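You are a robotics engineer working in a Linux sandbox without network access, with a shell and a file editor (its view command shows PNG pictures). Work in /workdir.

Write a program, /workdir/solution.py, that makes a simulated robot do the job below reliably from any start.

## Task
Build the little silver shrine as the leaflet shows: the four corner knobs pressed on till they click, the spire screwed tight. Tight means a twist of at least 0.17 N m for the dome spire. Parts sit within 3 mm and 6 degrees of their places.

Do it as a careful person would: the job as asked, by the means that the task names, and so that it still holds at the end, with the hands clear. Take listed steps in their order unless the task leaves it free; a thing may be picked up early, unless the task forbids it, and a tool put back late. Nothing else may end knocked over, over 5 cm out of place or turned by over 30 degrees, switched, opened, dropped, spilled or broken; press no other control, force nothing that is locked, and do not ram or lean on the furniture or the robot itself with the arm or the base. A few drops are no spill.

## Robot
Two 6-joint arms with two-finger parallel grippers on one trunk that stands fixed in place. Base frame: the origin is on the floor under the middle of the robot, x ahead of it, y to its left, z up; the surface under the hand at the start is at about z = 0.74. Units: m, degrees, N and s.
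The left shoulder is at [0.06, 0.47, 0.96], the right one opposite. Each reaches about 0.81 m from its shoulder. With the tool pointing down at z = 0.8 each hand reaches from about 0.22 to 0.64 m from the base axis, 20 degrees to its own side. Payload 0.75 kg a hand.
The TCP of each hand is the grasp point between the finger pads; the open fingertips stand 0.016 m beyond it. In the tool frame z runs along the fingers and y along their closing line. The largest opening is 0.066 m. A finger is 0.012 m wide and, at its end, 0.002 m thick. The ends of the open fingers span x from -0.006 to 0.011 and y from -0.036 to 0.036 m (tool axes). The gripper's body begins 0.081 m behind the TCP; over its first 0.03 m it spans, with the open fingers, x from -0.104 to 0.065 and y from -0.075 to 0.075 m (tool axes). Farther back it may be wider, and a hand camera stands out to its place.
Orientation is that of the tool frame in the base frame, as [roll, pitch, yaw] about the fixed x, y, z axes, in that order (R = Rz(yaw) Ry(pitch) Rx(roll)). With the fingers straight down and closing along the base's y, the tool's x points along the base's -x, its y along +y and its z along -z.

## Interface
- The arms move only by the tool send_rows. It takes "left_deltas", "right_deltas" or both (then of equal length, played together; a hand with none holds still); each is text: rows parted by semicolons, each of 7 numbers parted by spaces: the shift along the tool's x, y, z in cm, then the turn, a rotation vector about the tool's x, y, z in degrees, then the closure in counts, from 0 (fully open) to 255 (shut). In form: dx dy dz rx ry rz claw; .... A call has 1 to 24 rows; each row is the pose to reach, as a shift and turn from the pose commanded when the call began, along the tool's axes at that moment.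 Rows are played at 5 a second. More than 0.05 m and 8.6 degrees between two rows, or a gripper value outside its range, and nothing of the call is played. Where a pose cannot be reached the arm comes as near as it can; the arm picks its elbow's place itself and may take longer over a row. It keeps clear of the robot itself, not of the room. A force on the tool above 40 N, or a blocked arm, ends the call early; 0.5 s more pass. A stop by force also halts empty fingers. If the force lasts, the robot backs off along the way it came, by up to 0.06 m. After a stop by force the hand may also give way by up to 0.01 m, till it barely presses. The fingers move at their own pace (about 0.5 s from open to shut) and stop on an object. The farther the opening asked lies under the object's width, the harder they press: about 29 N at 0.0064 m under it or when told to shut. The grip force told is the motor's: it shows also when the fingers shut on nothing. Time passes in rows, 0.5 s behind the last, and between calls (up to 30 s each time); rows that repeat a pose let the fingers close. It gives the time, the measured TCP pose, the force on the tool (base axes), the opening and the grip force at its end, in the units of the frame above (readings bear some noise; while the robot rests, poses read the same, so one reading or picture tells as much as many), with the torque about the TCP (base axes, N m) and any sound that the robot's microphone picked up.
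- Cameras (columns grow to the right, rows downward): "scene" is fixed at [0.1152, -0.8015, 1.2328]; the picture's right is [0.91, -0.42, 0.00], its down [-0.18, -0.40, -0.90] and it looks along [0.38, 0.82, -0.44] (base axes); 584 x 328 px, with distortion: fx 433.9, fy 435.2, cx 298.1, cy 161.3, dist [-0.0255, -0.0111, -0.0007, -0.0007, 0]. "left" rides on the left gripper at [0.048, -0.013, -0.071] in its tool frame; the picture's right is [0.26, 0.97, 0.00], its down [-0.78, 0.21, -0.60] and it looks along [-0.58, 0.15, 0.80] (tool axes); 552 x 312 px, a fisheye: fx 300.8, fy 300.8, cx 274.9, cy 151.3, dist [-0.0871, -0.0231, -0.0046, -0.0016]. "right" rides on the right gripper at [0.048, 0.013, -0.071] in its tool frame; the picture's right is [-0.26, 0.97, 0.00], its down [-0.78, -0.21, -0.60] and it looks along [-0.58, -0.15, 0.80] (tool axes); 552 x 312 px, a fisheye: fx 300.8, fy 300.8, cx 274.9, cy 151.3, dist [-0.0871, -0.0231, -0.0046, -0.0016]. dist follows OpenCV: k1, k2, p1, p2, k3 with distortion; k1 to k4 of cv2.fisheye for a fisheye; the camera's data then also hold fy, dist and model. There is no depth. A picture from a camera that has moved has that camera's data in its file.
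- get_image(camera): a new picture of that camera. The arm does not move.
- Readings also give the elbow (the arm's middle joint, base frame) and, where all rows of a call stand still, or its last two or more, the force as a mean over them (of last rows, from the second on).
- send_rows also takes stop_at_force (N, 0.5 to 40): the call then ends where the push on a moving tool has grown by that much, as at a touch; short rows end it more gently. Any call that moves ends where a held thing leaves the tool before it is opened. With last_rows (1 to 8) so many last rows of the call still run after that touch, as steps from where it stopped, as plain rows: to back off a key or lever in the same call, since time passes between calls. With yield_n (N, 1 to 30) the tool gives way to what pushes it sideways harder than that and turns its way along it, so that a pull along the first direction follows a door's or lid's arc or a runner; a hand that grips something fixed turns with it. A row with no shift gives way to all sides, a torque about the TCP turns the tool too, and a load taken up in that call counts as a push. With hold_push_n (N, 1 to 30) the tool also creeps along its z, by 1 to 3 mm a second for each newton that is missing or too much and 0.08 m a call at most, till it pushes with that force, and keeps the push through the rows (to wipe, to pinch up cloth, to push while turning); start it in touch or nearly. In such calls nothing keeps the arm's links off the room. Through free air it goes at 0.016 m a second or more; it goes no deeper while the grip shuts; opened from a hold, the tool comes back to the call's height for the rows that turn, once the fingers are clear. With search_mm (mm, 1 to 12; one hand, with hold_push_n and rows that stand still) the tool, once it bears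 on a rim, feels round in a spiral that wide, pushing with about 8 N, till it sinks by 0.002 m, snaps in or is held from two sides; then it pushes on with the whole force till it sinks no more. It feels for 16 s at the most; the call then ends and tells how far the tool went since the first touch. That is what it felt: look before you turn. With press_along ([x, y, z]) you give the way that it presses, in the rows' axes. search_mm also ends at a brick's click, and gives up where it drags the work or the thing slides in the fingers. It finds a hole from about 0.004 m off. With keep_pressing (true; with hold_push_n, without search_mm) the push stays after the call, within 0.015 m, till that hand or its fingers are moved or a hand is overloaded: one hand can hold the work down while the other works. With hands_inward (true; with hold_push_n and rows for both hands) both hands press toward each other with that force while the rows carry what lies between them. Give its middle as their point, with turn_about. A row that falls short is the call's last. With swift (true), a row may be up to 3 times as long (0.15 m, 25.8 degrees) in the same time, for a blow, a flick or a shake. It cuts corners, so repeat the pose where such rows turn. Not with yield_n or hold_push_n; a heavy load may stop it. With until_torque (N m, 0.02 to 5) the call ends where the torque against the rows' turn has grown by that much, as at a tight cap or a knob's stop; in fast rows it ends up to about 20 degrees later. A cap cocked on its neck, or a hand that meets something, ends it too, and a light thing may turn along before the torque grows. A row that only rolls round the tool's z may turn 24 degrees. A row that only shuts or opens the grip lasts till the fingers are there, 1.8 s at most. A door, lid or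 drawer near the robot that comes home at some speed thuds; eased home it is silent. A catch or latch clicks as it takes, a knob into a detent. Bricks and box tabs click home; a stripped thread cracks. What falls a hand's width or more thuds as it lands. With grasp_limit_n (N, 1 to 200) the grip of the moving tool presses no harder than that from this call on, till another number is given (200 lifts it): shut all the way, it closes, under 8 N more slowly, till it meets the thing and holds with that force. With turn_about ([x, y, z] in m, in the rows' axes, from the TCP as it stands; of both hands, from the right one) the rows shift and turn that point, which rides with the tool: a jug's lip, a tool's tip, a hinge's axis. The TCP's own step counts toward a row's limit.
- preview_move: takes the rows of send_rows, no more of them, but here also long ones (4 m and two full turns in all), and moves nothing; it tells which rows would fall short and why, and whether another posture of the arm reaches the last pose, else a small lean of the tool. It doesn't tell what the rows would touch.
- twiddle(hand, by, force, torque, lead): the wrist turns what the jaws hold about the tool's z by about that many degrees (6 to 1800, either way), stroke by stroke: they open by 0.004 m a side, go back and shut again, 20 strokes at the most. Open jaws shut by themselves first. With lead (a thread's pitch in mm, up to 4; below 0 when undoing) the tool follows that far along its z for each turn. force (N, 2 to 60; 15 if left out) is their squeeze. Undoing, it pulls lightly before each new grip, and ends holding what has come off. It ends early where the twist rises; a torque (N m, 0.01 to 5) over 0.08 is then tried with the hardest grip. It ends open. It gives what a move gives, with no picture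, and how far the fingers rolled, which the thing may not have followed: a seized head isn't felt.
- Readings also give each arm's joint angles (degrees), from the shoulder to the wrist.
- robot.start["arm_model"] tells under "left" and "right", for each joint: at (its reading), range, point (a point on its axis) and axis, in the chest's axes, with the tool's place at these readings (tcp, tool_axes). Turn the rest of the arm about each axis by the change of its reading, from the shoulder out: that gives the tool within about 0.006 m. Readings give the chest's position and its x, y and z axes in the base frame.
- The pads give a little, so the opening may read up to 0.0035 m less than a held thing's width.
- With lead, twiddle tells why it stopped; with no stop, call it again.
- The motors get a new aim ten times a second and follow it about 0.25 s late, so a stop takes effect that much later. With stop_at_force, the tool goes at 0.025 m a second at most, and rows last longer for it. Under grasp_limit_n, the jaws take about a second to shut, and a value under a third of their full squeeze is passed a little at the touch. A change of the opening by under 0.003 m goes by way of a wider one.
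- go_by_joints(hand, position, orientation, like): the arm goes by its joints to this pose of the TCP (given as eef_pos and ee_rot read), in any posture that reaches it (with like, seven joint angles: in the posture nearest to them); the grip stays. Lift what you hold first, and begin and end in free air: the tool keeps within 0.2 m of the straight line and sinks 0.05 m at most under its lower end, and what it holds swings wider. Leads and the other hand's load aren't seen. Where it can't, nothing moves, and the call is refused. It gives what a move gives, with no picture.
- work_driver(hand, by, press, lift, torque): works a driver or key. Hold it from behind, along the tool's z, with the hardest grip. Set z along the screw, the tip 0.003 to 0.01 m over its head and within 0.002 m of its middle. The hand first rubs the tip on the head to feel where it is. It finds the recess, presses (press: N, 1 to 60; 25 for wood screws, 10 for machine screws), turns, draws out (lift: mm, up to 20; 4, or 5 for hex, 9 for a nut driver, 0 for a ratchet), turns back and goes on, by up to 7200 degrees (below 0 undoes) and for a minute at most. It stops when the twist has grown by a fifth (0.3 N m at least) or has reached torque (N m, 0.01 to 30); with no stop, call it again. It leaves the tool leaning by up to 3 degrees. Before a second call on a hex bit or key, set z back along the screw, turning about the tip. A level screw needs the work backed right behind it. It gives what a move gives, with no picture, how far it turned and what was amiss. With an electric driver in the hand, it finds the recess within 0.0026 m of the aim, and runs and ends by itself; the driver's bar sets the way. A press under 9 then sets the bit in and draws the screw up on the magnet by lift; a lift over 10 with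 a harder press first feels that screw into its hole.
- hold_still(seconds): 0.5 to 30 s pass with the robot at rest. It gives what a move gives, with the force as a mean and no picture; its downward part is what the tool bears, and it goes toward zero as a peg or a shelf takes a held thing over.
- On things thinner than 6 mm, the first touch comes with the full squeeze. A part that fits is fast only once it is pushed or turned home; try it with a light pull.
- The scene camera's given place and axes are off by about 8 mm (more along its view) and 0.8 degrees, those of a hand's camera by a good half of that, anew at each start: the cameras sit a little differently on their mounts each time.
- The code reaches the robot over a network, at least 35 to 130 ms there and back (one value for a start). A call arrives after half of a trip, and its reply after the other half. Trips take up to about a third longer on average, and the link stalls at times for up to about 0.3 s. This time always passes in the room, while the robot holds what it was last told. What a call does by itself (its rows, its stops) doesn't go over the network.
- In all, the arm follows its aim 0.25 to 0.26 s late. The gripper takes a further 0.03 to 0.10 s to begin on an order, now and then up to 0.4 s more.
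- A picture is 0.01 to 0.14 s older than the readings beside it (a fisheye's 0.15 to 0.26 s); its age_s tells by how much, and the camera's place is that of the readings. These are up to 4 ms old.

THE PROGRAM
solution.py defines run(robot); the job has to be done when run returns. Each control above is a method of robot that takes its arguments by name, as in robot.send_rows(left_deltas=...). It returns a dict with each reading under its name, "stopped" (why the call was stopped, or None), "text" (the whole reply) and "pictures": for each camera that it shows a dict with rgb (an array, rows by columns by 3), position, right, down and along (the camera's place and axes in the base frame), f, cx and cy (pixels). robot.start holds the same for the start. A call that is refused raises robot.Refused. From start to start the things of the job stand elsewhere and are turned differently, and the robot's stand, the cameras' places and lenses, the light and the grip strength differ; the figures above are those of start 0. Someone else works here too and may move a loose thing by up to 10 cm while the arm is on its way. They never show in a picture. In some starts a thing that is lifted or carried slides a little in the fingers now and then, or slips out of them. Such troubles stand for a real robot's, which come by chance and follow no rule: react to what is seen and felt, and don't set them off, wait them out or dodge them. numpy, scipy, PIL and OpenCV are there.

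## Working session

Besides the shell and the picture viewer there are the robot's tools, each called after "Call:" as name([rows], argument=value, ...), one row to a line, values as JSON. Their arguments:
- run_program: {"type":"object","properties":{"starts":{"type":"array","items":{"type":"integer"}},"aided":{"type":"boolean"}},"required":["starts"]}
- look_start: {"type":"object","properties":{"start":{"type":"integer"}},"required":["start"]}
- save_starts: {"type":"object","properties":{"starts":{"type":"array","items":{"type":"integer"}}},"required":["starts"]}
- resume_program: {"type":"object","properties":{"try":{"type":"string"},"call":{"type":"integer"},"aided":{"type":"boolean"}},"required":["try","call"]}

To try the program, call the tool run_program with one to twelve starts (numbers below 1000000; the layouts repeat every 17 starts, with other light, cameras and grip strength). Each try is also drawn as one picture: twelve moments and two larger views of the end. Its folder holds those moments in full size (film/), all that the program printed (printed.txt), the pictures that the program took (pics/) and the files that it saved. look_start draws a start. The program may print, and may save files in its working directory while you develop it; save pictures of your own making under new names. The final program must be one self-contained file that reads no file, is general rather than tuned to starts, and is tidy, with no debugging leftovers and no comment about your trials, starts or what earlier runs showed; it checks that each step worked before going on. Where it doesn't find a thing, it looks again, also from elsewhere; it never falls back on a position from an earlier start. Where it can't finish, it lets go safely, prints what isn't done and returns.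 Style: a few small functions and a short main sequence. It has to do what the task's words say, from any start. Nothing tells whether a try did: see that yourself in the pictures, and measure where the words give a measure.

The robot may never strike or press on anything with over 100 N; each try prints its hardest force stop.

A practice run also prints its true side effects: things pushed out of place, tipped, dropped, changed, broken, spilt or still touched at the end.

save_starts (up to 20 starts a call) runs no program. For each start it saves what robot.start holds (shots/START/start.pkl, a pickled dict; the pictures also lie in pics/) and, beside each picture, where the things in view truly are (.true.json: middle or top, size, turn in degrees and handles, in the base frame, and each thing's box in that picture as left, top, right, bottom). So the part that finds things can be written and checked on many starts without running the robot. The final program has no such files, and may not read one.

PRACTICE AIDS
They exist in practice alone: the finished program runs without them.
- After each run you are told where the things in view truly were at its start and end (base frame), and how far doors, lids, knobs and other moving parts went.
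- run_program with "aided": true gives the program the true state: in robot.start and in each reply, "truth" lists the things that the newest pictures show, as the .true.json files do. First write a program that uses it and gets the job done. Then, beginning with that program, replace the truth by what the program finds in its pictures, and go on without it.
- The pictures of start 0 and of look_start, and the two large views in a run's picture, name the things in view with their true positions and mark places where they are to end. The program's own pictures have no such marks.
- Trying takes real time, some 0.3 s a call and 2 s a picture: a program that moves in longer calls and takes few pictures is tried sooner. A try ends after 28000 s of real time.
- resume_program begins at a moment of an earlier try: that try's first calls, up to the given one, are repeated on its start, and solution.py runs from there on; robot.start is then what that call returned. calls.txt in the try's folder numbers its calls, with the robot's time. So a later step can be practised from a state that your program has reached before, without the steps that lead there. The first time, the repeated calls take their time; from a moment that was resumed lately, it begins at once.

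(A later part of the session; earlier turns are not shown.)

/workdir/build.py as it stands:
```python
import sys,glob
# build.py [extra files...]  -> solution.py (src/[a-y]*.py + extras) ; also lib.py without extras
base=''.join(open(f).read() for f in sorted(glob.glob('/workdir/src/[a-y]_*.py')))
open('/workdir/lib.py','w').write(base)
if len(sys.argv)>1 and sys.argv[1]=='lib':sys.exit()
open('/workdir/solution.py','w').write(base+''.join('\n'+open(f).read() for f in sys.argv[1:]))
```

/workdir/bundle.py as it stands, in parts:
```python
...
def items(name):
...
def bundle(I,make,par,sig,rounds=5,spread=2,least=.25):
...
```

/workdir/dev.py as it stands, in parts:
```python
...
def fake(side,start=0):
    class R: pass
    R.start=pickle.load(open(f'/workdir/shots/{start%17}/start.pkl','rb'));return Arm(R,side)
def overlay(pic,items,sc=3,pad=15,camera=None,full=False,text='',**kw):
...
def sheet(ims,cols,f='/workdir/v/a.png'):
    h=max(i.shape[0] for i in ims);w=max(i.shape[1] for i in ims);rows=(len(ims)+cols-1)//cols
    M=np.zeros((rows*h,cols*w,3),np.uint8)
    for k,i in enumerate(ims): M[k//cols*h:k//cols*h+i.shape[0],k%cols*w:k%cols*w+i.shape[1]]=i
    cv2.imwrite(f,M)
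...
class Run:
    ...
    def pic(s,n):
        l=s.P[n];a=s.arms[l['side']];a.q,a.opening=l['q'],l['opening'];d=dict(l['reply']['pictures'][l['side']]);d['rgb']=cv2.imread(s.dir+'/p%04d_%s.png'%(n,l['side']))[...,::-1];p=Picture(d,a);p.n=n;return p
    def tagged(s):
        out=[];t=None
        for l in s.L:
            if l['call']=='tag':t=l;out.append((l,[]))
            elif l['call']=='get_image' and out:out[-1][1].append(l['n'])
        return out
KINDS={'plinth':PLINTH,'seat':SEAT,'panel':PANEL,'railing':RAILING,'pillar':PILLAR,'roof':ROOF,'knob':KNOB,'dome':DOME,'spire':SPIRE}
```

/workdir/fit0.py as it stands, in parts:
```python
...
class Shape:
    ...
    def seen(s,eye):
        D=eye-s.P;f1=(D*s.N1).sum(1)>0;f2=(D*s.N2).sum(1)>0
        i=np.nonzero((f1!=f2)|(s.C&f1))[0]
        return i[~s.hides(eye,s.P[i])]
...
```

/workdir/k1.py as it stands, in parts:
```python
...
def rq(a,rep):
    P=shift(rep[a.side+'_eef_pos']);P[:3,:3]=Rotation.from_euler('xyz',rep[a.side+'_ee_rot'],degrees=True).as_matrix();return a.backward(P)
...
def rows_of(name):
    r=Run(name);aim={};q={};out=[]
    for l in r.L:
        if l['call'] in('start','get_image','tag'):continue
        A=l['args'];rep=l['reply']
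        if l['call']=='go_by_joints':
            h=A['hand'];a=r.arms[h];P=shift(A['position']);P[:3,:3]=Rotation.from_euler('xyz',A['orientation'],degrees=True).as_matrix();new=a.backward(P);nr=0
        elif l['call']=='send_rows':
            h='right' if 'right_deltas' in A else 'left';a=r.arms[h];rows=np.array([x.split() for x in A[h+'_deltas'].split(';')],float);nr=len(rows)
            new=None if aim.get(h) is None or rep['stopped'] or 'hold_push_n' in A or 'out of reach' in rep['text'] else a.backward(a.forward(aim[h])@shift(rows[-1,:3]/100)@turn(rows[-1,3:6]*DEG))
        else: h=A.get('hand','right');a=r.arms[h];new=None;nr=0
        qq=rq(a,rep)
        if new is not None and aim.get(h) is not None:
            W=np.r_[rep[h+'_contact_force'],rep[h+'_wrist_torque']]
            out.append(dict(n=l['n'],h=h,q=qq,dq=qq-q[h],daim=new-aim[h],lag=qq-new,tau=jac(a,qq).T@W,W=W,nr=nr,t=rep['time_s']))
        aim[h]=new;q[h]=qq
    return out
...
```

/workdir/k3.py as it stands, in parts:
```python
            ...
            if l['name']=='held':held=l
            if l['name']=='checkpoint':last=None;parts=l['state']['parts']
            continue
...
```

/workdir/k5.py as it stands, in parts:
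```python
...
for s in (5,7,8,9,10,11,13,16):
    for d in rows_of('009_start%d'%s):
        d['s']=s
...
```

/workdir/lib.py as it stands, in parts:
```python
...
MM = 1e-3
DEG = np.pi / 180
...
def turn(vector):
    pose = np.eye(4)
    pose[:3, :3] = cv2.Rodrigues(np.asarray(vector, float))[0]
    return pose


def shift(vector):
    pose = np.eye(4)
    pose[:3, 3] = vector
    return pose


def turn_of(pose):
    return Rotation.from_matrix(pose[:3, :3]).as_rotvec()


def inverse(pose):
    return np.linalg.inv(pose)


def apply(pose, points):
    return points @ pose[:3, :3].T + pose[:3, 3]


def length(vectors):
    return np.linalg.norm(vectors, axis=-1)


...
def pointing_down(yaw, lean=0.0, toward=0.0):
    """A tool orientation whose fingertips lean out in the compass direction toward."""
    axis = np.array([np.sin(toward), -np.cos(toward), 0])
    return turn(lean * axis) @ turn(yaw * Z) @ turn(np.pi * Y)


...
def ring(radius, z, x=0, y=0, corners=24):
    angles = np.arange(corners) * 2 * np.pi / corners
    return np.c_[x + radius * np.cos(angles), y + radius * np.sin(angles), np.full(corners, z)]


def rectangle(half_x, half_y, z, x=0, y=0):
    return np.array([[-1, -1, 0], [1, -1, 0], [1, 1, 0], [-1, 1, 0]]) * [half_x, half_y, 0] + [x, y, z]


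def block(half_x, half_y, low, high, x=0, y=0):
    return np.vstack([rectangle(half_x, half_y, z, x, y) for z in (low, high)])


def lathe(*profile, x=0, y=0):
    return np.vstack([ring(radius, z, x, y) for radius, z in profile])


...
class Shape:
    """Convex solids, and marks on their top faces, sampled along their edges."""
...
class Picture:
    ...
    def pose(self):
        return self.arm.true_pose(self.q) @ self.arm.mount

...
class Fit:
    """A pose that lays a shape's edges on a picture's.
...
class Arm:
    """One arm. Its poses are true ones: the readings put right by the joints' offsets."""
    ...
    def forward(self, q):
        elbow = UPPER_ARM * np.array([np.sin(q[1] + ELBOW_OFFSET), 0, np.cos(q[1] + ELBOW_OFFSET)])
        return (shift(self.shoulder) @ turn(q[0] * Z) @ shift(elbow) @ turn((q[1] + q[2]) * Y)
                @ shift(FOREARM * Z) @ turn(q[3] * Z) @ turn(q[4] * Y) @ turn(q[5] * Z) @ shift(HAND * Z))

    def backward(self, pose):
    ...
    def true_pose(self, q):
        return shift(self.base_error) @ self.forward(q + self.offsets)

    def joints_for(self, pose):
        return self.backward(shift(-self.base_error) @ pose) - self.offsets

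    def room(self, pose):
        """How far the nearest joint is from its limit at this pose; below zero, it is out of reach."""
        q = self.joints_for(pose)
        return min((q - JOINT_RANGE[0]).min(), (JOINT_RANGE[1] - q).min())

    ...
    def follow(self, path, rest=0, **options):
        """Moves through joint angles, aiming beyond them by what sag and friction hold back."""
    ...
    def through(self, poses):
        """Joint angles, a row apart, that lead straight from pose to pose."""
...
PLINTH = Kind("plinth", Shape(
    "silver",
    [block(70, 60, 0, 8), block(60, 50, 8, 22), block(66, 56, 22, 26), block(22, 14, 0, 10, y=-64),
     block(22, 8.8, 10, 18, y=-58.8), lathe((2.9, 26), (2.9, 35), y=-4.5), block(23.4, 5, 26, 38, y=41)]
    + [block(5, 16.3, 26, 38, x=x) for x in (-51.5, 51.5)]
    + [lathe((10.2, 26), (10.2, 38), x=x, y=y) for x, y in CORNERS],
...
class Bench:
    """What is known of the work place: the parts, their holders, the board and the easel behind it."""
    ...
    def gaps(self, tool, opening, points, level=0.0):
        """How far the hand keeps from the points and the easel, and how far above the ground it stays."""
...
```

```bash
cd /workdir; cat bundle.py; head -60 m_all.py | cut -c1-260
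```

```text
from dev import *
from scipy.spatial import cKDTree
RUNS=[Run('008_start8'),Run('008_start9')]
def items(name):
    out=[]
    for r in RUNS:
        T=r.tagged()
        for i,(t,ns) in enumerate(T):
            if t['name']!=name: continue
            P=t['P'].copy();G=t['G'];P[:3,3]=G[:3,3]-dict(pillar=98,panel=78,railing=42,roof=24).get(name,21)*MM*Z
            if name not in('panel','railing','roof'):P[:3,:3]=np.eye(3)
            H=None
            for k,n in enumerate(ns[:5]):
                p=r.pic(n);tool=p.arm.true_pose(p.q);cam=p.pose
                if k==3:H=inverse(tool)@P
                out.append(dict(p=p,cam=cam,pose=P if k<4 else tool@H,kind='own',k=k,tool=tool,scr=[]))
            for k in range(3):
                if i+1+k>=len(T) or T[i+1+k][0]['name']!='side':break
                s,m=T[i+1+k];p=r.pic(m[0])
                F=Shape('dark',[finger_corners(s['opening']-.001,sd,FINGER[:2]+[0,-1,1,0,1])/MM for sd in(-1,1)])
                out.append(dict(p=p,cam=p.pose,pose=s['tool']@H,kind='side',k=k,tool=s['tool'],scr=[(F,s['tool'])]))
                p=r.pic(m[1]);out.append(dict(p=p,cam=p.pose,pose=p.arm.true_pose(p.q)@H,kind='held',k=k,tool=p.arm.true_pose(p.q),scr=[]))
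    return out
def refit(I,shape,first=False,slack=[6*MM]*3+[3*DEG]*3):
    for it in I:
        if first:it['guess']=shift((it['kind']=='own')*1.2*MM*Z)@it['pose']
        sl=[6*MM]*3+[(.3 if it['kind']=='own' and it['k']<3 else 1.5)*DEG]*3
        G=[it['pose']]
        if first and it['kind']=='side':G=[shift(np.array([x,y,z])*9*MM)@it['pose'] for x in(-1,0,1) for y in(-1,0,1) for z in(-1,0,1)]
        f=max((Fit(it['p'],shape,g,sl,reach=24 if first and len(G)==1 else 0,camera=it['cam'],spreads=(6,5,4,3,2,1.5) if first else (2,1.5,1.2),screens=it['scr']) for g in G),key=lambda f:f.score);it['pose'],it['score']=f.pose,f.score
        if it['kind']=='own' and it['k']<3:it['pose'][:3,:3]=it['guess'][:3,:3]
def bundle(I,make,par,sig,rounds=5,spread=2,least=.25):
    keys=list(sig);p0=dict(par)
    for rd in range(rounds):
        sh=make(**par);refit(I,sh)
        shs=[[make(**dict(par,**{k:par[k]+d})) for d in(-.25,.25)] for k in keys]
        A=np.diag([sig[k]**-2. for k in keys]);b=A@np.array([p0[k]-par[k] for k in keys])
        for it in I:
            if it['score']<least:continue
            t=Trace(it['p'],it['cam'],sh,it['pose'],screens=it['scr']);off,cl=t.matches(spread);Jp=t.jacobian(it['pose'][:3,3]);Js=[]
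            for pair in shs:
                d=[]
                for s in pair:
                    u=Trace(it['p'],it['cam'],s,it['pose'],screens=it['scr']);ds,j=cKDTree(np.c_[u.pixels,6*u.normals]).query(np.c_[t.pixels,6*t.normals])
                    d.append(np.where(ds<5,((u.pixels[j]-t.pixels)*u.normals[j]).sum(1),np.nan))
                Js.append(np.nan_to_num((d[1]-d[0])/.5))
            Js=np.array(Js).T;w=t.weight*cl/(1+(off/(.6*spread))**2)**2
            PR=np.diag(np.array([3*MM,3*MM,(.3 if it['kind']=='own' and it['k']<3 else 3)*MM]+[(.3 if it['kind']=='own' and it['k']<3 else 2)*DEG]*3)**-2);Hp=(Jp.T*w)@Jp+PR;C=(Js.T*w)@Jp;K=C@np.linalg.inv(Hp)
            gp=(Jp.T*w)@off+PR@step_to(it['pose'],it['guess'])
            A+=(Js.T*w)@Js-K@C.T;b+=(Js.T*w)@off-K@gp
        x=np.linalg.solve(A,b)
        for k,v in zip(keys,x):par[k]+=float(np.clip(1.3*v,-1,1))
        print(rd,round(np.mean([i['score'] for i in I]),3),{k:round(par[k],1) for k in keys},flush=True)
    refit(I,make(**par));return par
def show(I,shape,cols=6,size=280):
    ims=[]
    for it in I:
        t=Trace(it['p'],it['cam'],shape,it['pose'],screens=it['scr'])
        ext=np.ptp(t.pixels,axis=0).max()+24 if len(t.pixels) else 552
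        ims.append(overlay(it['p'],[(shape,it['pose'])],sc=size/ext,pad=12,camera=it['cam'],text='%d %.2f'%(it['p'].n,it['score']),screens=it['scr']))
    sheet(ims,cols)
def report(I):
    for it in I:print(it['p'].n,it['kind'],it['k'],round(it['score'],2),step_to(it['guess'],it['pose'])/([MM]*3+[DEG]*3),'in hand',apply(inverse(it['tool']),it['pose'][:3,3])/MM)
from bundle import *
import sys,shutil
M={}
def spire(r0,z1,z2,rn,rb,zb,zt,rt):return Shape('gold',[lathe((r0,0),(r0,z1),(rn,z2)),lathe((rn,z2),(rb,zb),(rt,zt))],spacing=1.5)
M['spire']=spire,dict(r0=12.4,z1=12,z2=16,rn=6,rb=10,zb=24,zt=50,rt=.8),dict(r0=.2,z1=2,z2=2,rn=1,rb=1,zb=2,zt=.2,rt=.5)
def seat(r0,z0,rw,zw,r1,z1,z2,r2,zt):return Shape('gold',[lathe((r0,0),(r0,z0),(rw,zw)),lathe((rw,zw),(r1,z1),(r1,z2),(r2,zt))],[ring(r2,zt)],spacing=2)
M['seat']=seat,dict(r0=21,z0=3.5,rw=17.5,zw=6,r1=20.5,z1=15,z2=17.5,r2=17,zt=20),dict(r0=.1,z0=1,rw=1,zw=1,r1=.3,z1=1,z2=1,r2=1,zt=.2)
def dome(r0,r1,z1,r2,z2,r3,z3,rn,zn,rt,zt,rh):return Shape('silver',[lathe((r0,0),(r1,z1),(r2,z2),(r3,z3),(rn,zn)),lathe((rn,zn),(rt,zt))],[ring(rt,zt),ring(rh,zt)],spacing=2)
M['dome']=dome,dict(r0=24.5,r1=28.4,z1=7,r2=28.4,z2=16,r3=21,z3=27,rn=11.8,zn=35,rt=11.4,zt=38,rh=3.5),dict(r0=1,r1=1,z1=2,r2=1,z2=2,r3=2,rn=1,zn=2,rt=1,zt=.1,rh=.5)
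def pillar(rp,zp,rf,zf,rs,zc,rc,zc2,zt,rn,zn,ze):return Shape('silver',[lathe((rp,0),(rp,zp)),lathe((rf,zp),(rf,zf),(rs,zf+2)),lathe((rs,zf),(rs,zc)),lathe((rs,zc),(rc,zc2),(rc,zt)),lathe((rn,zt),(rn,zn),(1.2,ze))],[ring(rc,zt)],spacing=1.5)
M['pillar']=pillar,dict(rp=5,zp=11,rf=9.5,zf=15,rs=7.7,zc=92,rc=9.5,zc2=96,zt=100,rn=2.9,zn=112,ze=114),dict(rp=.5,zp=2,rf=.3,zf=2,rs=.5,zc=3,rc=.2,zc2=3,zt=3,rn=.5,zn=2,ze=.2)
def panel(wt,zs,w,z1,w2,z2,zt,t):return Shape('gold',[plate(t,(wt,0),(wt,zs)),plate(t,(w,zs),(w,z1),(w2,z2),(0,zt))],spacing=2)
M['panel']=panel,dict(wt=20,zs=11,w=29,z1=55,w2=19,z2=74,zt=87,t=2),dict(wt=1,zs=2,w=.3,z1=4,w2=3,z2=3,zt=.3,t=.2)
def railing(wt,zs,w,z1,zt,t):return Shape('gold',[plate(t,(wt,0),(wt,zs)),plate(t,(w,zs),(w,z1),(0,zt))],spacing=1.5)
M['railing']=railing,dict(wt=13,zs=11,w=22,z1=35,zt=45,t=2),dict(wt=1,zs=2,w=.3,z1=4,zt=.3,t=.2)
def roof(hx,hy,t,rd,zd,rs,zs,rh,cx,cy):return Shape('silver',[block(hx,hy,0,t),lathe((rd,t),(rd,zd)),lathe((rs,zd),(rs,zs))],[ring(rh,t,x*cx,y*cy) for x in(-1,1) for y in(-1,1)]+[ring(rd,zd)],spacing=2.5)
M['roof']=roof,dict(hx=66,hy=56,t=4,rd=25.3,zd=18,rs=2.6,zs=69,rh=3.7,cx=47,cy=37),dict(hx=.3,hy=.3,t=1,rd=.5,zd=3,rs=.5,zs=.3,rh=.5,cx=.3,cy=.3)
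for name in sys.argv[1:]:
    make,par,sig=M[name];I=items(name);I=[i for i in I if not(i['kind']=='held' and i['k']>0) and not(i['kind']=='side' and name in('seat','dome','spire'))];refit(I,make(**par),True)
    print(name);par=bundle(I,make,par,sig,rounds=6,least=.2);show(I,make(**par),size=300);report(I);shutil.copy('v/a.png',f'v/{name}.png')
```

```bash
cd /workdir; export OMP_NUM_THREADS=1; python3 -c "
from dev import *
ims=[]
for name,k in (('009_start9',2),('009_start9',4),('009_start8',2),('009_start5',3)):
    r=Run(name);T=[l for l in r.L if l['call']=='tag' and l['name']=='shrine'];l=T[k];p=r.pic(l['pic']);ims.append(overlay(p,[(PLINTH.shape,l['pose'])],sc=2,full=True,text=name+' %d'%l['pic'])[:,200:1000])
sheet(ims,2)"
```

```text
(no output)
```

View /workdir/v/a.png

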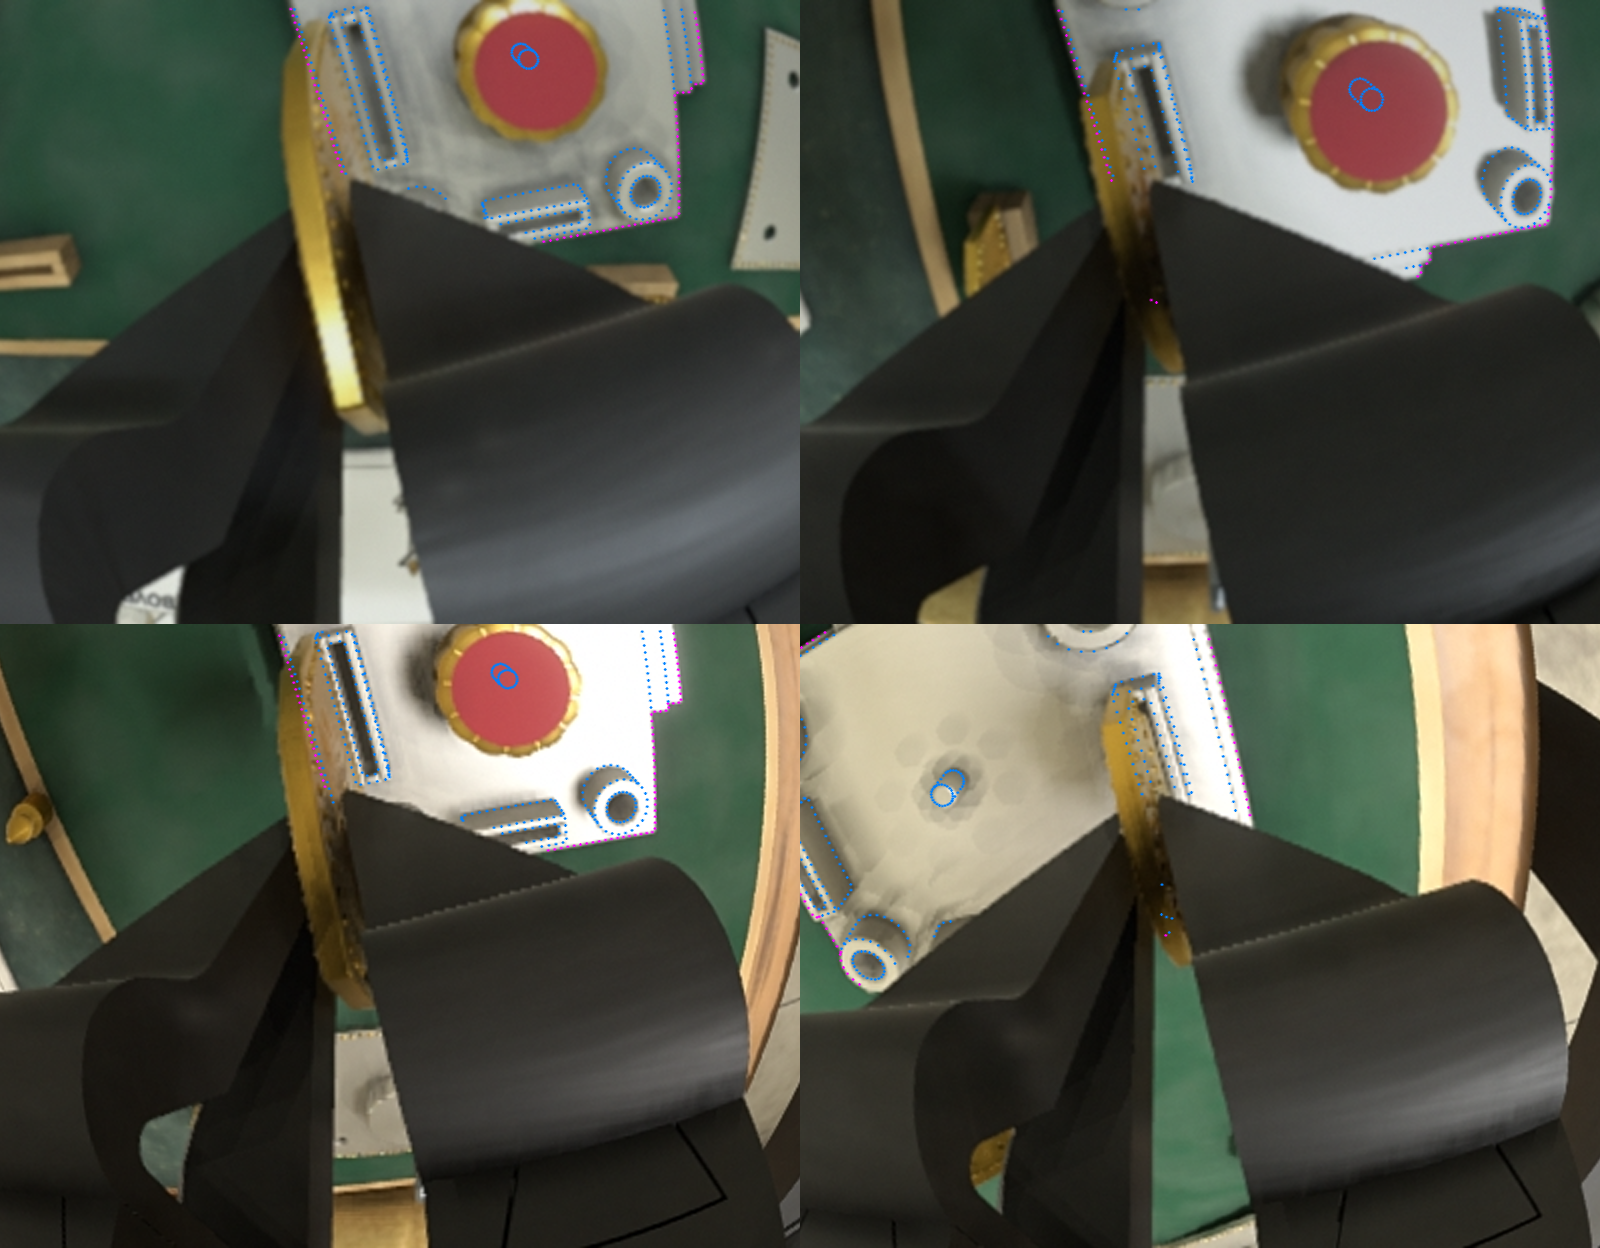

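```bash
cd /workdir; export OMP_NUM_THREADS=1
cat > m_pl2.py <<'E'
from dev import *
from scipy.spatial import cKDTree
src=open('bundle.py').read();exec(src[src.index('def refit'):])
K={k.name:k for k in KINDS.values()}
I=[]
for s in (5,8,9,10,11,13):
    r=Run('009_start%d'%s);held=None;n0=0
    cp=[l for l in r.L if l['call']=='tag' and l['name']=='checkpoint'];P0=[P for k,P,pl in cp[0]['state']['parts'] if k=='plinth'][0]
    for t,ns in r.tagged():
        if t['name']=='cal':
            for n in ns[:3]:
                p=r.pic(n);f=Fit(p,PLINTH.shape,P0,[.004]*3+[1*DEG]*3,reach=10)
                if f.score>.5 and f.seen>.7 and length(p.pose[:3,3]-P0[:3,3])<.27:I.append(dict(p=p,cam=p.pose,pose=f.pose,guess=f.pose,kind='x',k=9,scr=[],w=f.score))
    for l in r.L:
        if l['call']!='tag':continue
        if l['name']=='held':held=l
        if l['name']=='checkpoint':parts=l['state']['parts']
        if l['name']=='shrine' and l['kind']=='plinth' and held['pic']==l['pic'] and l['pic']<190:
            p=r.pic(l['pic']);sc=[(K[k].shape,P) for k,P,pl in parts if pl is not None and k!='plinth']+[(K[held['kind']].shape,p.arm.true_pose(p.q)@held['pose'])]
            f=Fit(p,PLINTH.shape,l['pose'],[.004]*3+[1*DEG]*3,screens=sc)
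            if f.seen>.35 and f.score>.6:I.append(dict(p=p,cam=p.pose,pose=f.pose,guess=f.pose,kind='x',k=9,scr=sc))
print(len(I),flush=True);I=I[::max(1,len(I)//20)]
def make(z0,bx,by,z1,tx,ty,zt,sx,s1,sz1,s2,sz2,rp,zp,py,bw,bt,bY,st,sw,sX,rc,rh,cx,cy,ibw,it,isw):
    C=[(x*cx,y*cy) for y in(1,-1) for x in(-1,1)]
    return Shape('silver',[block(70,60,0,z0),block(bx,by,z0,z1),block(tx,ty,z1,zt),block(sx,(s1-50)/2,0,sz1,y=-(s1+50)/2),block(sx,(s2-50)/2,sz1,sz2,y=-(s2+50)/2),lathe((rp,zt),(rp,zp),y=py),block(bw,bt,zt,38,y=bY)]+[block(st,sw,zt,38,x=x*sX) for x in(-1,1)]+[lathe((rc,zt),(rc,38),x=x,y=y) for x,y in C],
      [rectangle(ibw,it,38,y=bY)]+[rectangle(it,isw,38,x=x*sX) for x in(-1,1)]+[ring(rh,38,x,y) for x,y in C],spacing=2.5,creases=True)
par=dict(z0=8,bx=60,by=50,z1=20,tx=66,ty=56,zt=24.5,sx=22,s1=78,sz1=9,s2=67.6,sz2=17,rp=2.9,zp=34,py=-4.5,bw=23.4,bt=5,bY=41,st=5,sw=16.3,sX=51.5,rc=10.2,rh=5.6,cx=47,cy=37,ibw=21,it=2.4,isw=13.9)
sig=dict(z0=1,z1=1,tx=.5,ty=.5,zt=.3,sx=1,sz1=2,s2=1,sz2=2,rp=.5,zp=2,py=.5,bw=.5,bt=.5,bY=.5,st=.5,sw=.5,sX=.5,rc=.5,rh=.5,cx=.3,cy=.3,ibw=.5,it=.5,isw=.5)
par=bundle(I,make,par,sig,rounds=4,spread=1.5);print({k:round(v,2) for k,v in par.items()})
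E
time timeout 560 python3 m_pl2.py
```

```text
21
0 0.69 {'z0': 7.3, 'z1': 21.0, 'tx': 65.9, 'ty': 55.8, 'zt': 24.9, 'sx': 21.9, 'sz1': 9.2, 's2': 67.0, 'sz2': 17.0, 'rp': 2.9, 'zp': 34.0, 'py': -4.3, 'bw': 23.2, 'bt': 4.9, 'bY': 40.6, 'st': 5.0, 'sw': 16.3, 'sX': 51.2, 'rc': 10.2, 'rh': 5.7, 'cx': 46.8, 'cy': 36.9, 'ibw': 20.9, 'it': 2.4, 'isw': 13.9}
1 0.716 {'z0': 7.1, 'z1': 21.8, 'tx': 65.8, 'ty': 55.7, 'zt': 25.1, 'sx': 21.9, 'sz1': 9.2, 's2': 66.8, 'sz2': 17.3, 'rp': 2.9, 'zp': 33.9, 'py': -4.1, 'bw': 23.2, 'bt': 4.9, 'bY': 40.4, 'st': 5.0, 'sw': 16.2, 'sX': 50.9, 'rc': 10.2, 'rh': 5.8, 'cx': 46.8, 'cy': 36.8, 'ibw': 20.8, 'it': 2.4, 'isw': 13.8}
2 0.732 {'z0': 7.0, 'z1': 22.3, 'tx': 65.7, 'ty': 55.7, 'zt': 25.1, 'sx': 21.8, 'sz1': 9.1, 's2': 66.7, 'sz2': 17.4, 'rp': 2.9, 'zp': 33.9, 'py': -4.0, 'bw': 23.2, 'bt': 4.9, 'bY': 40.3, 'st': 5.1, 'sw': 16.2, 'sX': 50.7, 'rc': 10.2, 'rh': 5.9, 'cx': 46.7, 'cy': 36.8, 'ibw': 20.7, 'it': 2.4, 'isw': 13.8}
3 0.746 {'z0': 6.9, 'z1': 22.6, 'tx': 65.7, 'ty': 55.7, 'zt': 25.0, 'sx': 21.8, 'sz1': 9.0, 's2': 66.7, 'sz2': 17.4, 'rp': 2.9, 'zp': 33.8, 'py': -4.0, 'bw': 23.3, 'bt': 4.9, 'bY': 40.2, 'st': 5.1, 'sw': 16.2, 'sX': 50.6, 'rc': 10.2, 'rh': 5.9, 'cx': 46.7, 'cy': 36.8, 'ibw': 20.7, 'it': 2.4, 'isw': 13.8}
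{'z0': 6.91, 'bx': 60, 'by': 50, 'z1': 22.56, 'tx': 65.74, 'ty': 55.66, 'zt': 25.04, 'sx': 21.8, 's1': 78, 'sz1': 8.99, 's2': 66.66, 'sz2': 17.37, 'rp': 2.86, 'zp': 33.8, 'py': -4.01, 'bw': 23.26, 'bt': 4.92, 'bY': 40.22, 'st': 5.08, 'sw': 16.21, 'sX': 50.62, 'rc': 10.24, 'rh': 5.93, 'cx': 46.73, 'cy': 36.82, 'ibw': 20.7, 'it': 2.43, 'isw': 13.77}
real	2m23.275s
user	2m11.777s
sys	0m0.469s
```

```bash
cd /workdir; export OMP_NUM_THREADS=1; cat > k6.py <<'E'
from dev import *
acc={}
for s in (5,7,8,9,10,11,13,16):
    r=Run('009_start%d'%s);seen=set()
    for l in r.L:
        T=l['reply'].get('truth',[]) if l['call']=='get_image' else []
        pl=[t for t in T if 'plinth' in t['name']]
        if not pl:continue
        P=shift(pl[0]['centre'])@turn(pl[0]['yaw']*DEG*Z)@shift([0,.009,0])
        for t in T:
            k=t['name'].split()[-1];x=apply(inverse(P),np.array(t['centre']))/MM
            if k in('seat','panel','railing','pillar') and t['tilt']==0 and abs(x[:2]).max()<55 and t['foot_top_z'][0] in(.776,.777):
                key=(k,tuple(t['centre']),tuple(pl[0]['centre']))
                if key not in seen:seen.add(key);acc.setdefault((k,)+tuple(np.sign(np.round(x[:2]/20))),{}).setdefault(s,[]).append(x[:2])
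for k,v in sorted(acc.items()):
    A=np.array([np.mean(x,0) for x in v.values()]);print(k,len(A),A.mean(0),A.std(0))
E
python3 k6.py
sed -i 's/^par=dict(z0=8.*/par=dict(z0=7,bx=60,by=50,z1=22.5,tx=66,ty=56,zt=24.8,sx=21.9,s1=78,sz1=9,s2=66.9,sz2=17.3,rp=2.9,zp=33.8,py=-4,bw=23.3,bt=4.9,bY=40.3,st=5.1,sw=16.3,sX=50.8,rc=10.3,rh=5.95,cx=47,cy=37,ibw=20.8,it=2.4,isw=13.8)/; s/^sig=dict(z0=1,z1=1,tx=.5,ty=.5,/sig=dict(z0=1,z1=1,s1=1,/; s/,cx=.3,cy=.3//' m_pl2.py; timeout 560 python3 m_pl2.py | tail -2
```

```text
('panel', np.float64(0.0), np.float64(1.0)) 8 [ 0.1  39.88] [0.33 0.48]
('pillar', np.float64(-1.0), np.float64(-1.0)) 6 [-46.93 -37.02] [0.17 0.44]
('pillar', np.float64(-1.0), np.float64(1.0)) 8 [-46.96  37.01] [0.26 0.28]
('pillar', np.float64(1.0), np.float64(-1.0)) 8 [ 47.04 -37.13] [0.36 0.34]
('pillar', np.float64(1.0), np.float64(1.0)) 8 [46.89 36.88] [0.3  0.34]
('railing', np.float64(-1.0), np.float64(0.0)) 8 [-49.9   -0.03] [0.37 0.5 ]
('railing', np.float64(1.0), np.float64(0.0)) 4 [50.13 -0.01] [0.22 0.3 ]
('seat', np.float64(0.0), np.float64(0.0)) 5 [-0.11 -4.2 ] [0.41 0.21]
3 0.755 {'z0': 7.1, 'z1': 24.1, 's1': 78.1, 'zt': 24.9, 'sx': 21.8, 'sz1': 9.3, 's2': 66.8, 'sz2': 17.7, 'rp': 2.8, 'zp': 33.8, 'py': -4.0, 'bw': 23.4, 'bt': 5.0, 'bY': 40.2, 'st': 5.1, 'sw': 16.3, 'sX': 50.6, 'rc': 10.3, 'rh': 6.1, 'ibw': 20.8, 'it': 2.5, 'isw': 13.8}
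{'z0': 7.14, 'bx': 60, 'by': 50, 'z1': 24.1, 'tx': 66, 'ty': 56, 'zt': 24.9, 'sx': 21.85, 's1': 78.09, 'sz1': 9.34, 's2': 66.75, 'sz2': 17.68, 'rp': 2.84, 'zp': 33.84, 'py': -3.96, 'bw': 23.37, 'bt': 4.96, 'bY': 40.24, 'st': 5.1, 'sw': 16.27, 'sX': 50.6, 'rc': 10.26, 'rh': 6.14, 'cx': 47, 'cy': 37, 'ibw': 20.81, 'it': 2.46, 'isw': 13.78}
```

```bash
cd /workdir; export OMP_NUM_THREADS=1; cat > k7.py <<'E'
from k1 import *
for d in sorted(glob.glob('runs/00[6789]_*')):
    try:r=Run(d[5:])
    except Exception as e:continue
    for l in r.L:
        if l['call']=='send_rows' and 'out of reach' in l['reply']['text']:
            h='right' if 'right_deltas' in l['args'] else 'left';a=r.arms[h];q=rq(a,l['reply']);T=a.forward(q);t=l['reply']['text'];i=t.index('out of reach')
            print(d[5:],l['n'],h[0],'q',(q/DEG).round(),'tcp',T[:3,3],'z',T[:3,2],'x',T[:3,0],t[i+50:].split('\n')[0][:75])
E
python3 k7.py | cut -c1-250
```

```text
009_start11 169 r q [ 63.  20. 123. -61.  30. -77.] tcp [ 0.32 -0.15  0.81] z [ 0.54  0.08 -0.84] x [0.82 0.19 0.54] w 3 (row 3: the arm would meet the robot's body; short by 0.006 m and 0.0 d
009_start11 171 r q [ 63.  21. 123. -61.  30. -77.] tcp [ 0.32 -0.15  0.81] z [ 0.54  0.08 -0.84] x [0.82 0.19 0.54] w 1 (row 1: the arm would meet the robot's body; short by 0.01 m and 0.0 de
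009_start11 172 r q [ 63.  21. 123. -61.  30. -77.] tcp [ 0.32 -0.15  0.81] z [ 0.54  0.08 -0.84] x [0.82 0.19 0.54] w 1 (row 1: the arm would meet the robot's body; short by 0.01 m and 0.0 de
009_start13 141 r q [ 53.  64.  36. -20. 107. -34.] tcp [ 0.42 -0.11  0.82] z [-0.01 -0.55 -0.84] x [-0.07 -0.83  0.55] w 2 (row 2: joint 2 at its end (1 is at the shoulder); short by 0.0 m and 0
009_start13 349 r q [  10.   -9.  154.   -2.   36. -164.] tcp [ 0.24 -0.44  0.82] z [-0.02 -0.02 -1.  ] x [ 1.   -0.07 -0.02] w 1 (row 1: the arm would meet the robot's body; short by 0.017 m and 0.0 d
009_start13 351 r q [  10.   -9.  154.   -2.   36. -164.] tcp [ 0.24 -0.44  0.82] z [-0.02 -0.03 -1.  ] x [ 1.   -0.07 -0.02] w 1 (row 1: the arm would meet the robot's body; short by 0.017 m and 0.0 d
009_start13 352 r q [  10.   -9.  154.   -2.   36. -164.] tcp [ 0.24 -0.44  0.82] z [-0.02 -0.03 -1.  ] x [ 1.   -0.07 -0.02] w 1 (row 1: the arm would meet the robot's body; short by 0.011 m and 0.0 d
009_start13 353 r q [  11.   -9.  154.   -2.   43. -164.] tcp [ 0.22 -0.45  0.82] z [-0.13 -0.05 -0.99] x [ 0.99 -0.07 -0.12] w 2 (row 2: the arm would meet the robot's body; short by 0.025 m and 7.0 d
009_start13 356 r q [  10.   -9.  154.   -2.   38. -164.] tcp [ 0.23 -0.44  0.82] z [-0.04 -0.03 -1.  ] x [ 1.   -0.07 -0.04] w 2 (row 2: the arm would meet the robot's body; short by 0.004 m and 0.0 d
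009_start13 361 r q [  10.  -10.  154.   -3.   37. -164.] tcp [ 0.24 -0.44  0.82] z [-0.01 -0.03 -1.  ] x [ 1.   -0.07 -0.  ] w 2 (row 2: the arm would meet the robot's body; short by 0.019 m and 0.0 d
009_start13 363 r q [  11.  -10.  154.   -2.   36. -164.] tcp [ 0.24 -0.44  0.82] z [-0.01 -0.03 -1.  ] x [ 1.   -0.07 -0.01] w 1 (row 1: the arm would meet the robot's body; short by 0.017 m and 1.0 d
009_start13 364 r q [  11.  -10.  154.   -2.   36. -164.] tcp [ 0.24 -0.44  0.82] z [-0.01 -0.03 -1.  ] x [ 1.   -0.07 -0.01] w 1 (row 1: the arm would meet the robot's body; short by 0.011 m and 0.0 d
009_start13 365 r q [  10.  -10.  154.   -2.   41. -164.] tcp [ 0.22 -0.45  0.82] z [-0.1  -0.04 -0.99] x [ 0.99 -0.07 -0.09] w 1 (row 1: the arm would meet the robot's body; short by 0.005 m and 1.0 d
009_start13 368 r q [  10.  -10.  154.   -2.   37. -164.] tcp [ 0.23 -0.44  0.82] z [-0.03 -0.03 -1.  ] x [ 1.   -0.07 -0.03] w 2 (row 2: the arm would meet the robot's body; short by 0.004 m and 0.0 d
009_start13 373 r q [  10.  -10.  154.   -2.   36. -164.] tcp [ 0.24 -0.44  0.82] z [-0.   -0.02 -1.  ] x [ 1.   -0.06 -0.  ] w 2 (row 2: the arm would meet the robot's body; short by 0.018 m and 1.0 d
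009_start13 375 r q [  10.  -10.  154.   -2.   36. -164.] tcp [ 0.24 -0.44  0.82] z [-0.   -0.02 -1.  ] x [ 1.   -0.06 -0.  ] w 1 (row 1: the arm would meet the robot's body; short by 0.018 m and 1.0 d
009_start13 376 r q [  10.  -10.  154.   -2.   36. -164.] tcp [ 0.24 -0.44  0.82] z [-0.   -0.02 -1.  ] x [ 1.   -0.06 -0.  ] w 1 (row 1: the arm would meet the robot's body; short by 0.011 m and 0.0 d
009_start13 377 r q [  10.  -10.  154.   -2.   41. -164.] tcp [ 0.22 -0.45  0.82] z [-0.1  -0.04 -0.99] x [ 0.99 -0.07 -0.09] w 1 (row 1: the arm would meet the robot's body; short by 0.005 m and 1.0 d
009_start13 380 r q [  10.   -9.  154.   -3.   37. -164.] tcp [ 0.23 -0.44  0.82] z [-0.04 -0.03 -1.  ] x [ 1.   -0.07 -0.03] w 2 (row 2: the arm would meet the robot's body; short by 0.004 m and 0.0 d
```

```bash
cd /workdir; export OMP_NUM_THREADS=1; cat > x_body.py <<'E'
import pickle
def run(robot):
    out=[];rng=np.random.default_rng(int(robot.start['left_eef_pos'][0]*1e4));b=Bench();b.easel=2
    A,B=Arm(robot,'right'),Arm(robot,'left')
    for a in (B,A):a.follow(a.through([shift([.27,-.42*a.sign,1.06])@pointing_down(0)]),rest=2)
    for a,count in ((A,600),(B,200)):
        n=0
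        while n<count:
            c=np.array([rng.uniform(.2,.42),a.sign*rng.uniform(-.62,.12),rng.choice([.765,.78,.82,.9,1.0])])
            T=shift(c)@turn(rng.uniform(-np.pi,np.pi)*Z)@turn((np.pi+rng.choice([0,0,15,-15,30,-30,45,-45])*DEG)*Y)
            if a.room(T)<0 or b.gaps(T,.03,np.zeros((1,3)))[1]<0:continue
            q=a.joints_for(T);mid=a.forward(np.r_[q[0],20*DEG,80*DEG,q[3:]]);n+=1
            o=inverse(a.forward(a.aim));rows=[" ".join(f"{v:.3f}" for v in (*s[:3,3]*100,*turn_of(s)/DEG))+" 120" for s in (o@a.forward((a.aim+a.backward(mid))/2),o@mid,o@a.forward(q))]
            try:t=robot.preview_move(**{a.side+'_deltas':';'.join(rows)})['text']
            except robot.Refused as e:t='REFUSED '+str(e)
            out.append((a.side,q,t))
    pickle.dump(out,open('body.pkl','wb'))
    for o in out[:3]:print(o[2][:300])
E
python3 build.py x_body.py
```

```text
(no output)
```

Call:
run_program(starts=[0,1], aided=true)

```text
start 0: the program ran to its end; ended at 59 s after 804 calls; force stops 0; side effects: none; picture: runs/010_start0/film.png
truly, at the start (base frame, m): shrine plinth middle [0.388, -0.174, 0.771], turned 116.0 degrees; lotus seat middle [0.438, 0.074, 0.762], turned -141.0 degrees; arched panel middle [0.565, -0.29, 0.796], turned -90.0 degrees; side railing middle [0.58, -0.385, 0.775], turned -90.0 degrees; side railing middle [0.59, -0.035, 0.775], turned -90.0 degrees; shrine pillar middle [0.375, -0.29, 0.81], turned -90.0 degrees; shrine pillar middle [0.375, -0.35, 0.81], turned -90.0 degrees; shrine pillar middle [0.445, -0.29, 0.81], turned -90.0 degrees; shrine pillar middle [0.445, -0.35, 0.81], turned -90.0 degrees; shrine roof middle [0.577, 0.077, 0.787], turned -91.0 degrees; fluted dome middle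 [0.314, 0.109, 0.771], turned -149.0 degrees; corner knob middle [0.477, -0.357, 0.765], turned -80.0 degrees; corner knob middle [0.411, -0.315, 0.765], turned -46.0 degrees; corner knob middle [0.439, -0.383, 0.765], turned 126.0 degrees; corner knob middle [0.596, -0.282, 0.765], turned -18.0 degrees; dome spire middle [0.443, -0.042, 0.777], turned -155.0 degrees
truly, at the end (base frame, m): shrine plinth middle [0.388, -0.174, 0.771], turned 116.0 degrees; lotus seat middle [0.438, 0.074, 0.762], turned -141.0 degrees; arched panel middle [0.565, -0.29, 0.796], turned -90.0 degrees; side railing middle [0.58, -0.385, 0.775], turned -90.0 degrees; side railing middle [0.59, -0.035, 0.775], turned -90.0 degrees; shrine pillar middle [0.375, -0.29, 0.81], turned -90.0 degrees; shrine pillar middle [0.375, -0.35, 0.81], turned -90.0 degrees; shrine pillar middle [0.445, -0.29, 0.81], turned -90.0 degrees; shrine pillar middle [0.445, -0.35, 0.81], turned -90.0 degrees; shrine roof middle [0.577, 0.077, 0.787], turned -91.0 degrees; fluted dome middle [0.314, 0.109, 0.771], turned -149.0 degrees; corner knob middle [0.477, -0.357, 0.765], turned -80.0 degrees; corner knob middle [0.411, -0.315, 0.765], turned -46.0 degrees; corner knob middle [0.439, -0.383, 0.765], turned 126.0 degrees; corner knob middle [0.596, -0.282, 0.765], turned -18.0 degrees; dome spire middle [0.443, -0.042, 0.777], turned -155.0 degrees
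every row is in reach
every row is in reach
right hand would fall short: row 3 (row 3: joint 6 at its end (1 is at the shoulder); short by 0.075 m and 78.0 degrees; another posture of the arm reaches the last pose)

start 1: the program ran to its end; ended at 64 s after 804 calls; force stops 0; side effects: none; picture: runs/010_start1/film.png
truly, at the start (base frame, m): shrine plinth middle [0.398, -0.226, 0.771], turned 165.0 degrees; lotus seat middle [0.316, 0.069, 0.762], turned 178.0 degrees; arched panel middle [0.515, -0.34, 0.796], turned -90.0 degrees; side railing middle [0.53, -0.435, 0.775], turned -90.0 degrees; side railing middle [0.54, -0.085, 0.775], turned -90.0 degrees; shrine pillar middle [0.325, -0.34, 0.81], turned -90.0 degrees; shrine pillar middle [0.325, -0.4, 0.81], turned -90.0 degrees; shrine pillar middle [0.395, -0.34, 0.81], turned -90.0 degrees; shrine pillar middle [0.395, -0.4, 0.81], turned -90.0 degrees; shrine roof middle [0.521, 0.039, 0.787], turned 4.0 degrees; fluted dome middle [0.394, -0.023, 0.771], turned -32.0 degrees; corner knob middle [0.27, -0.171, 0.765], turned 171.0 degrees; corner knob middle [0.541, -0.304, 0.765], turned -85.0 degrees; corner knob middle [0.435, -0.428, 0.765], turned 27.0 degrees; corner knob middle [0.59, -0.16, 0.753], turned 54.0 degrees; dome spire middle [0.328, 0.165, 0.75], turned -167.0 degrees
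truly, at the end (base frame, m): shrine plinth middle [0.398, -0.226, 0.771], turned 165.0 degrees; lotus seat middle [0.316, 0.069, 0.762], turned 178.0 degrees; arched panel middle [0.515, -0.34, 0.796], turned -90.0 degrees; side railing middle [0.53, -0.435, 0.775], turned -90.0 degrees; side railing middle [0.54, -0.085, 0.775], turned -90.0 degrees; shrine pillar middle [0.325, -0.34, 0.81], turned -90.0 degrees; shrine pillar middle [0.325, -0.4, 0.81], turned -90.0 degrees; shrine pillar middle [0.395, -0.34, 0.81], turned -90.0 degrees; shrine pillar middle [0.395, -0.4, 0.81], turned -90.0 degrees; shrine roof middle [0.521, 0.039, 0.787], turned 4.0 degrees; fluted dome middle [0.394, -0.023, 0.771], turned -32.0 degrees; corner knob middle [0.27, -0.171, 0.765], turned 171.0 degrees; corner knob middle [0.435, -0.428, 0.765], turned 27.0 degrees; corner knob middle [0.59, -0.16, 0.753], turned 54.0 degrees; dome spire middle [0.328, 0.165, 0.75], turned -167.0 degrees; green work board middle [0.415, -0.2, 0.753], turned -90.0 degrees
every row is in reach
every row is in reach
every row is in reach
```

```bash
cd /workdir; export OMP_NUM_THREADS=1; cat > k8.py <<'E'
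from dev import *
import re,collections
O=sum((pickle.load(open(f'runs/010_start{s}/body.pkl','rb')) for s in (0,1)),[])
C=collections.Counter(re.sub(r'[\d.]+ m and [\d.]+ deg','',o[2])[:110] for o in O)
for k,v in C.most_common(14):print(v,k)
A={h:fake(h) for h in('right','left')};R=[]
for h,q,t in O:
    if 'joint 6' in t or 'REFUSED' in t:continue
    a=A[h];T=a.forward(q);bad='body' in t
    if not bad and 'in reach' not in t:continue
    R.append((h,q,T,bad,t))
print(len(R),sum(r[3] for r in R))
for h,q,T,bad,t in sorted([r for r in R if r[3]],key=lambda r:r[2][1,3]*A[r[0]].sign)[::2]:
    m=re.search(r'row (\d): the arm.*short by ([\d.]+)',t)
    print(h[0],'q',(q/DEG).round().astype(int),'tcp',T[:3,3],'z',T[:3,2],'x',T[:3,0],m[1],m[2])
pickle.dump(R,open('body.pkl','wb'))
E
python3 k8.py | cut -c1-200
```

```text
1409 every row is in reach
78 right hand would fall short: row 2, 3 (row 2: joint 6 at its end (1 is at the shoulder); short by rees; anothe
44 right hand would fall short: row 3 (row 3: the arm would meet the robot's body; short by rees; no clear postur
38 left hand would fall short: row 2, 3 (row 2: joint 6 at its end (1 is at the shoulder); short by rees; another
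13 left hand would fall short: row 3 (row 3: the arm would meet the robot's body; short by rees; no clear posture
7 right hand would fall short: row 2, 3 (row 2: joint 6 at its end (1 is at the shoulder); short by rees; no cle
4 left hand would fall short: row 2, 3 (row 2: joint 6 at its end (1 is at the shoulder); short by rees; no clea
3 right hand would fall short: row 3 (row 3: joint 6 at its end (1 is at the shoulder); short by rees; another p
1 left hand would fall short: row 2, 3 (row 2: the arm is stretched; short by rees; another posture of the arm r
1 right hand would fall short: row 3 (row 3: the arm would meet the robot's body; short by rees; another posture
1 right hand would fall short: row 3 (row 3: joint 6 at its end (1 is at the shoulder); short by rees; no clear 
1 left hand would fall short: row 3 (row 3: joint 6 at its end (1 is at the shoulder); short by rees; another po
1467 58
r q [ -34  -13  159   -8   18 -162] tcp [ 0.23 -0.6   0.82] z [ 0.2  -0.19 -0.96] x [ 0.69 -0.66  0.28] 3 0.03
l q [ 57   3 146 -31  52 -30] tcp [0.22 0.57 0.82] z [ 0.19 -0.45 -0.87] x [ 0.32 -0.81  0.49] 3 0.015
r q [-13  -8 154 -18  43 -40] tcp [ 0.21 -0.55  0.82] z [-0.18 -0.17 -0.97] x [-0.74 -0.63  0.25] 3 0.014
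r q [ 10  10 153 -43  40 -21] tcp [ 0.22 -0.53  0.78] z [-0.16 -0.47 -0.87] x [-0.31 -0.81  0.49] 3 0.013
r q [  5   2 158 -24  30 -31] tcp [ 0.21 -0.5   0.78] z [-0.12 -0.22 -0.97] x [-0.52 -0.82  0.25] 3 0.029
l q [-12   0 161  38  25  45] tcp [0.22 0.49 0.78] z [ 0.03  0.26 -0.97] x [0.04 0.97 0.26] 3 0.041
r q [ -5  -4 164   0  19  96] tcp [ 0.21 -0.48  0.78] z [ 0.02 -0.   -1.  ] x [0.18 0.98 0.  ] 3 0.055
r q [   1    0  158    0   21 -124] tcp [ 0.23 -0.47  0.78] z [ 0.02  0.   -1.  ] x [ 0.58 -0.81  0.01] 3 0.015
r q [ 47   7 156 -58  52 160] tcp [ 0.25 -0.46  0.82] z [ 0.35 -0.61 -0.71] x [-0.33  0.63 -0.7 ] 3 0.019
l q [-37 -32 165  70  34  75] tcp [0.29 0.43 0.9 ] z [ 0.7   0.13 -0.7 ] x [0.68 0.15 0.72] 3 0.009
l q [-49  13 143  26  65  14] tcp [0.21 0.42 0.82] z [-0.07  0.69 -0.72] x [-0.09  0.71  0.7 ] 3 0.028
r q [ 19   0 158   0  21 -50] tcp [ 0.23 -0.41  0.78] z [ 0.02  0.01 -1.  ] x [-0.35 -0.94 -0.01] 3 0.023
r q [ 31 -10 155   0  35 -46] tcp [ 0.22 -0.38  0.82] z [ 0.02  0.01 -1.  ] x [-0.23 -0.97 -0.01] 3 0.008
l q [ -35    6  155    0   18 -150] tcp [0.22 0.36 0.77] z [ 0.01 -0.01 -1.  ] x [ 0.41 -0.91  0.02] 3 0.041
l q [-16 -32 164 -75  24 -81] tcp [0.26 0.33 0.9 ] z [ 0.48 -0.54 -0.7 ] x [ 0.45 -0.53  0.72] 3 0.006
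r q [ 47  30 120  -4  73  -3] tcp [ 0.21 -0.32  0.78] z [-0.42 -0.56 -0.72] x [-0.43 -0.58  0.69] 3 0.007
r q [ 63  10 135 -28  57 149] tcp [ 0.23 -0.31  0.82] z [ 0.22 -0.44 -0.87] x [-0.36  0.79 -0.49] 3 0.007
r q [ 50   6 148   0  25   5] tcp [ 0.21 -0.3   0.78] z [ 0.01  0.01 -1.  ] x [-0.71 -0.71 -0.02] 3 0.044
r q [ 65  16 132 -22  39 -50] tcp [ 0.22 -0.23  0.78] z [ 0.18 -0.17 -0.97] x [ 0.66 -0.71  0.25] 3 0.045
r q [  30   17  134   52   59 -149] tcp [ 0.21 -0.23  0.82] z [-0.51  0.48 -0.71] x [ 0.54 -0.47 -0.7 ] 3 0.006
l q [-59  18 126   0  35  19] tcp [0.23 0.19 0.79] z [ 0.01 -0.01 -1.  ] x [-0.21  0.98 -0.02] 3 0.026
r q [ 81  20 119 -38  53 -53] tcp [ 0.21 -0.15  0.83] z [ 0.48 -0.15 -0.87] x [ 0.82 -0.29  0.5 ] 3 0.005
r q [ 69  20 110   0  49 152] tcp [ 0.2  -0.1   0.83] z [ 0.01  0.02 -1.  ] x [-0.11  0.99  0.02] 3 0.036
r q [ 72  34  88  -6  72 159] tcp [ 0.21 -0.07  0.83] z [ 0.03 -0.24 -0.97] x [-0.09  0.97 -0.24] 3 0.026
r q [ 70  29  95   0  55 138] tcp [ 0.21 -0.05  0.83] z [ 0.01  0.02 -1.  ] x [-0.37  0.93  0.01] 3 0.016
r q [ 82  42  75 -26  78 -51] tcp [ 0.21 -0.02  0.83] z [ 0.4  -0.29 -0.87] x [ 0.69 -0.53  0.49] 3 0.006
r q [ 64  41  88  40  48 -99] tcp [0.2  0.03 0.79] z [-0.35  0.37 -0.86] x [ 0.62 -0.6  -0.5 ] 3 0.064
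l q [-74  51  60   0  67 -55] tcp [ 0.21 -0.06  0.79] z [ 0.   -0.02 -1.  ] x [-0.95  0.33 -0.01] 3 0.008
r q [  70   54   57   16   70 -100] tcp [0.2  0.07 0.79] z [-0.24  0.09 -0.97] x [ 0.93 -0.26 -0.26] 3 0.048
```

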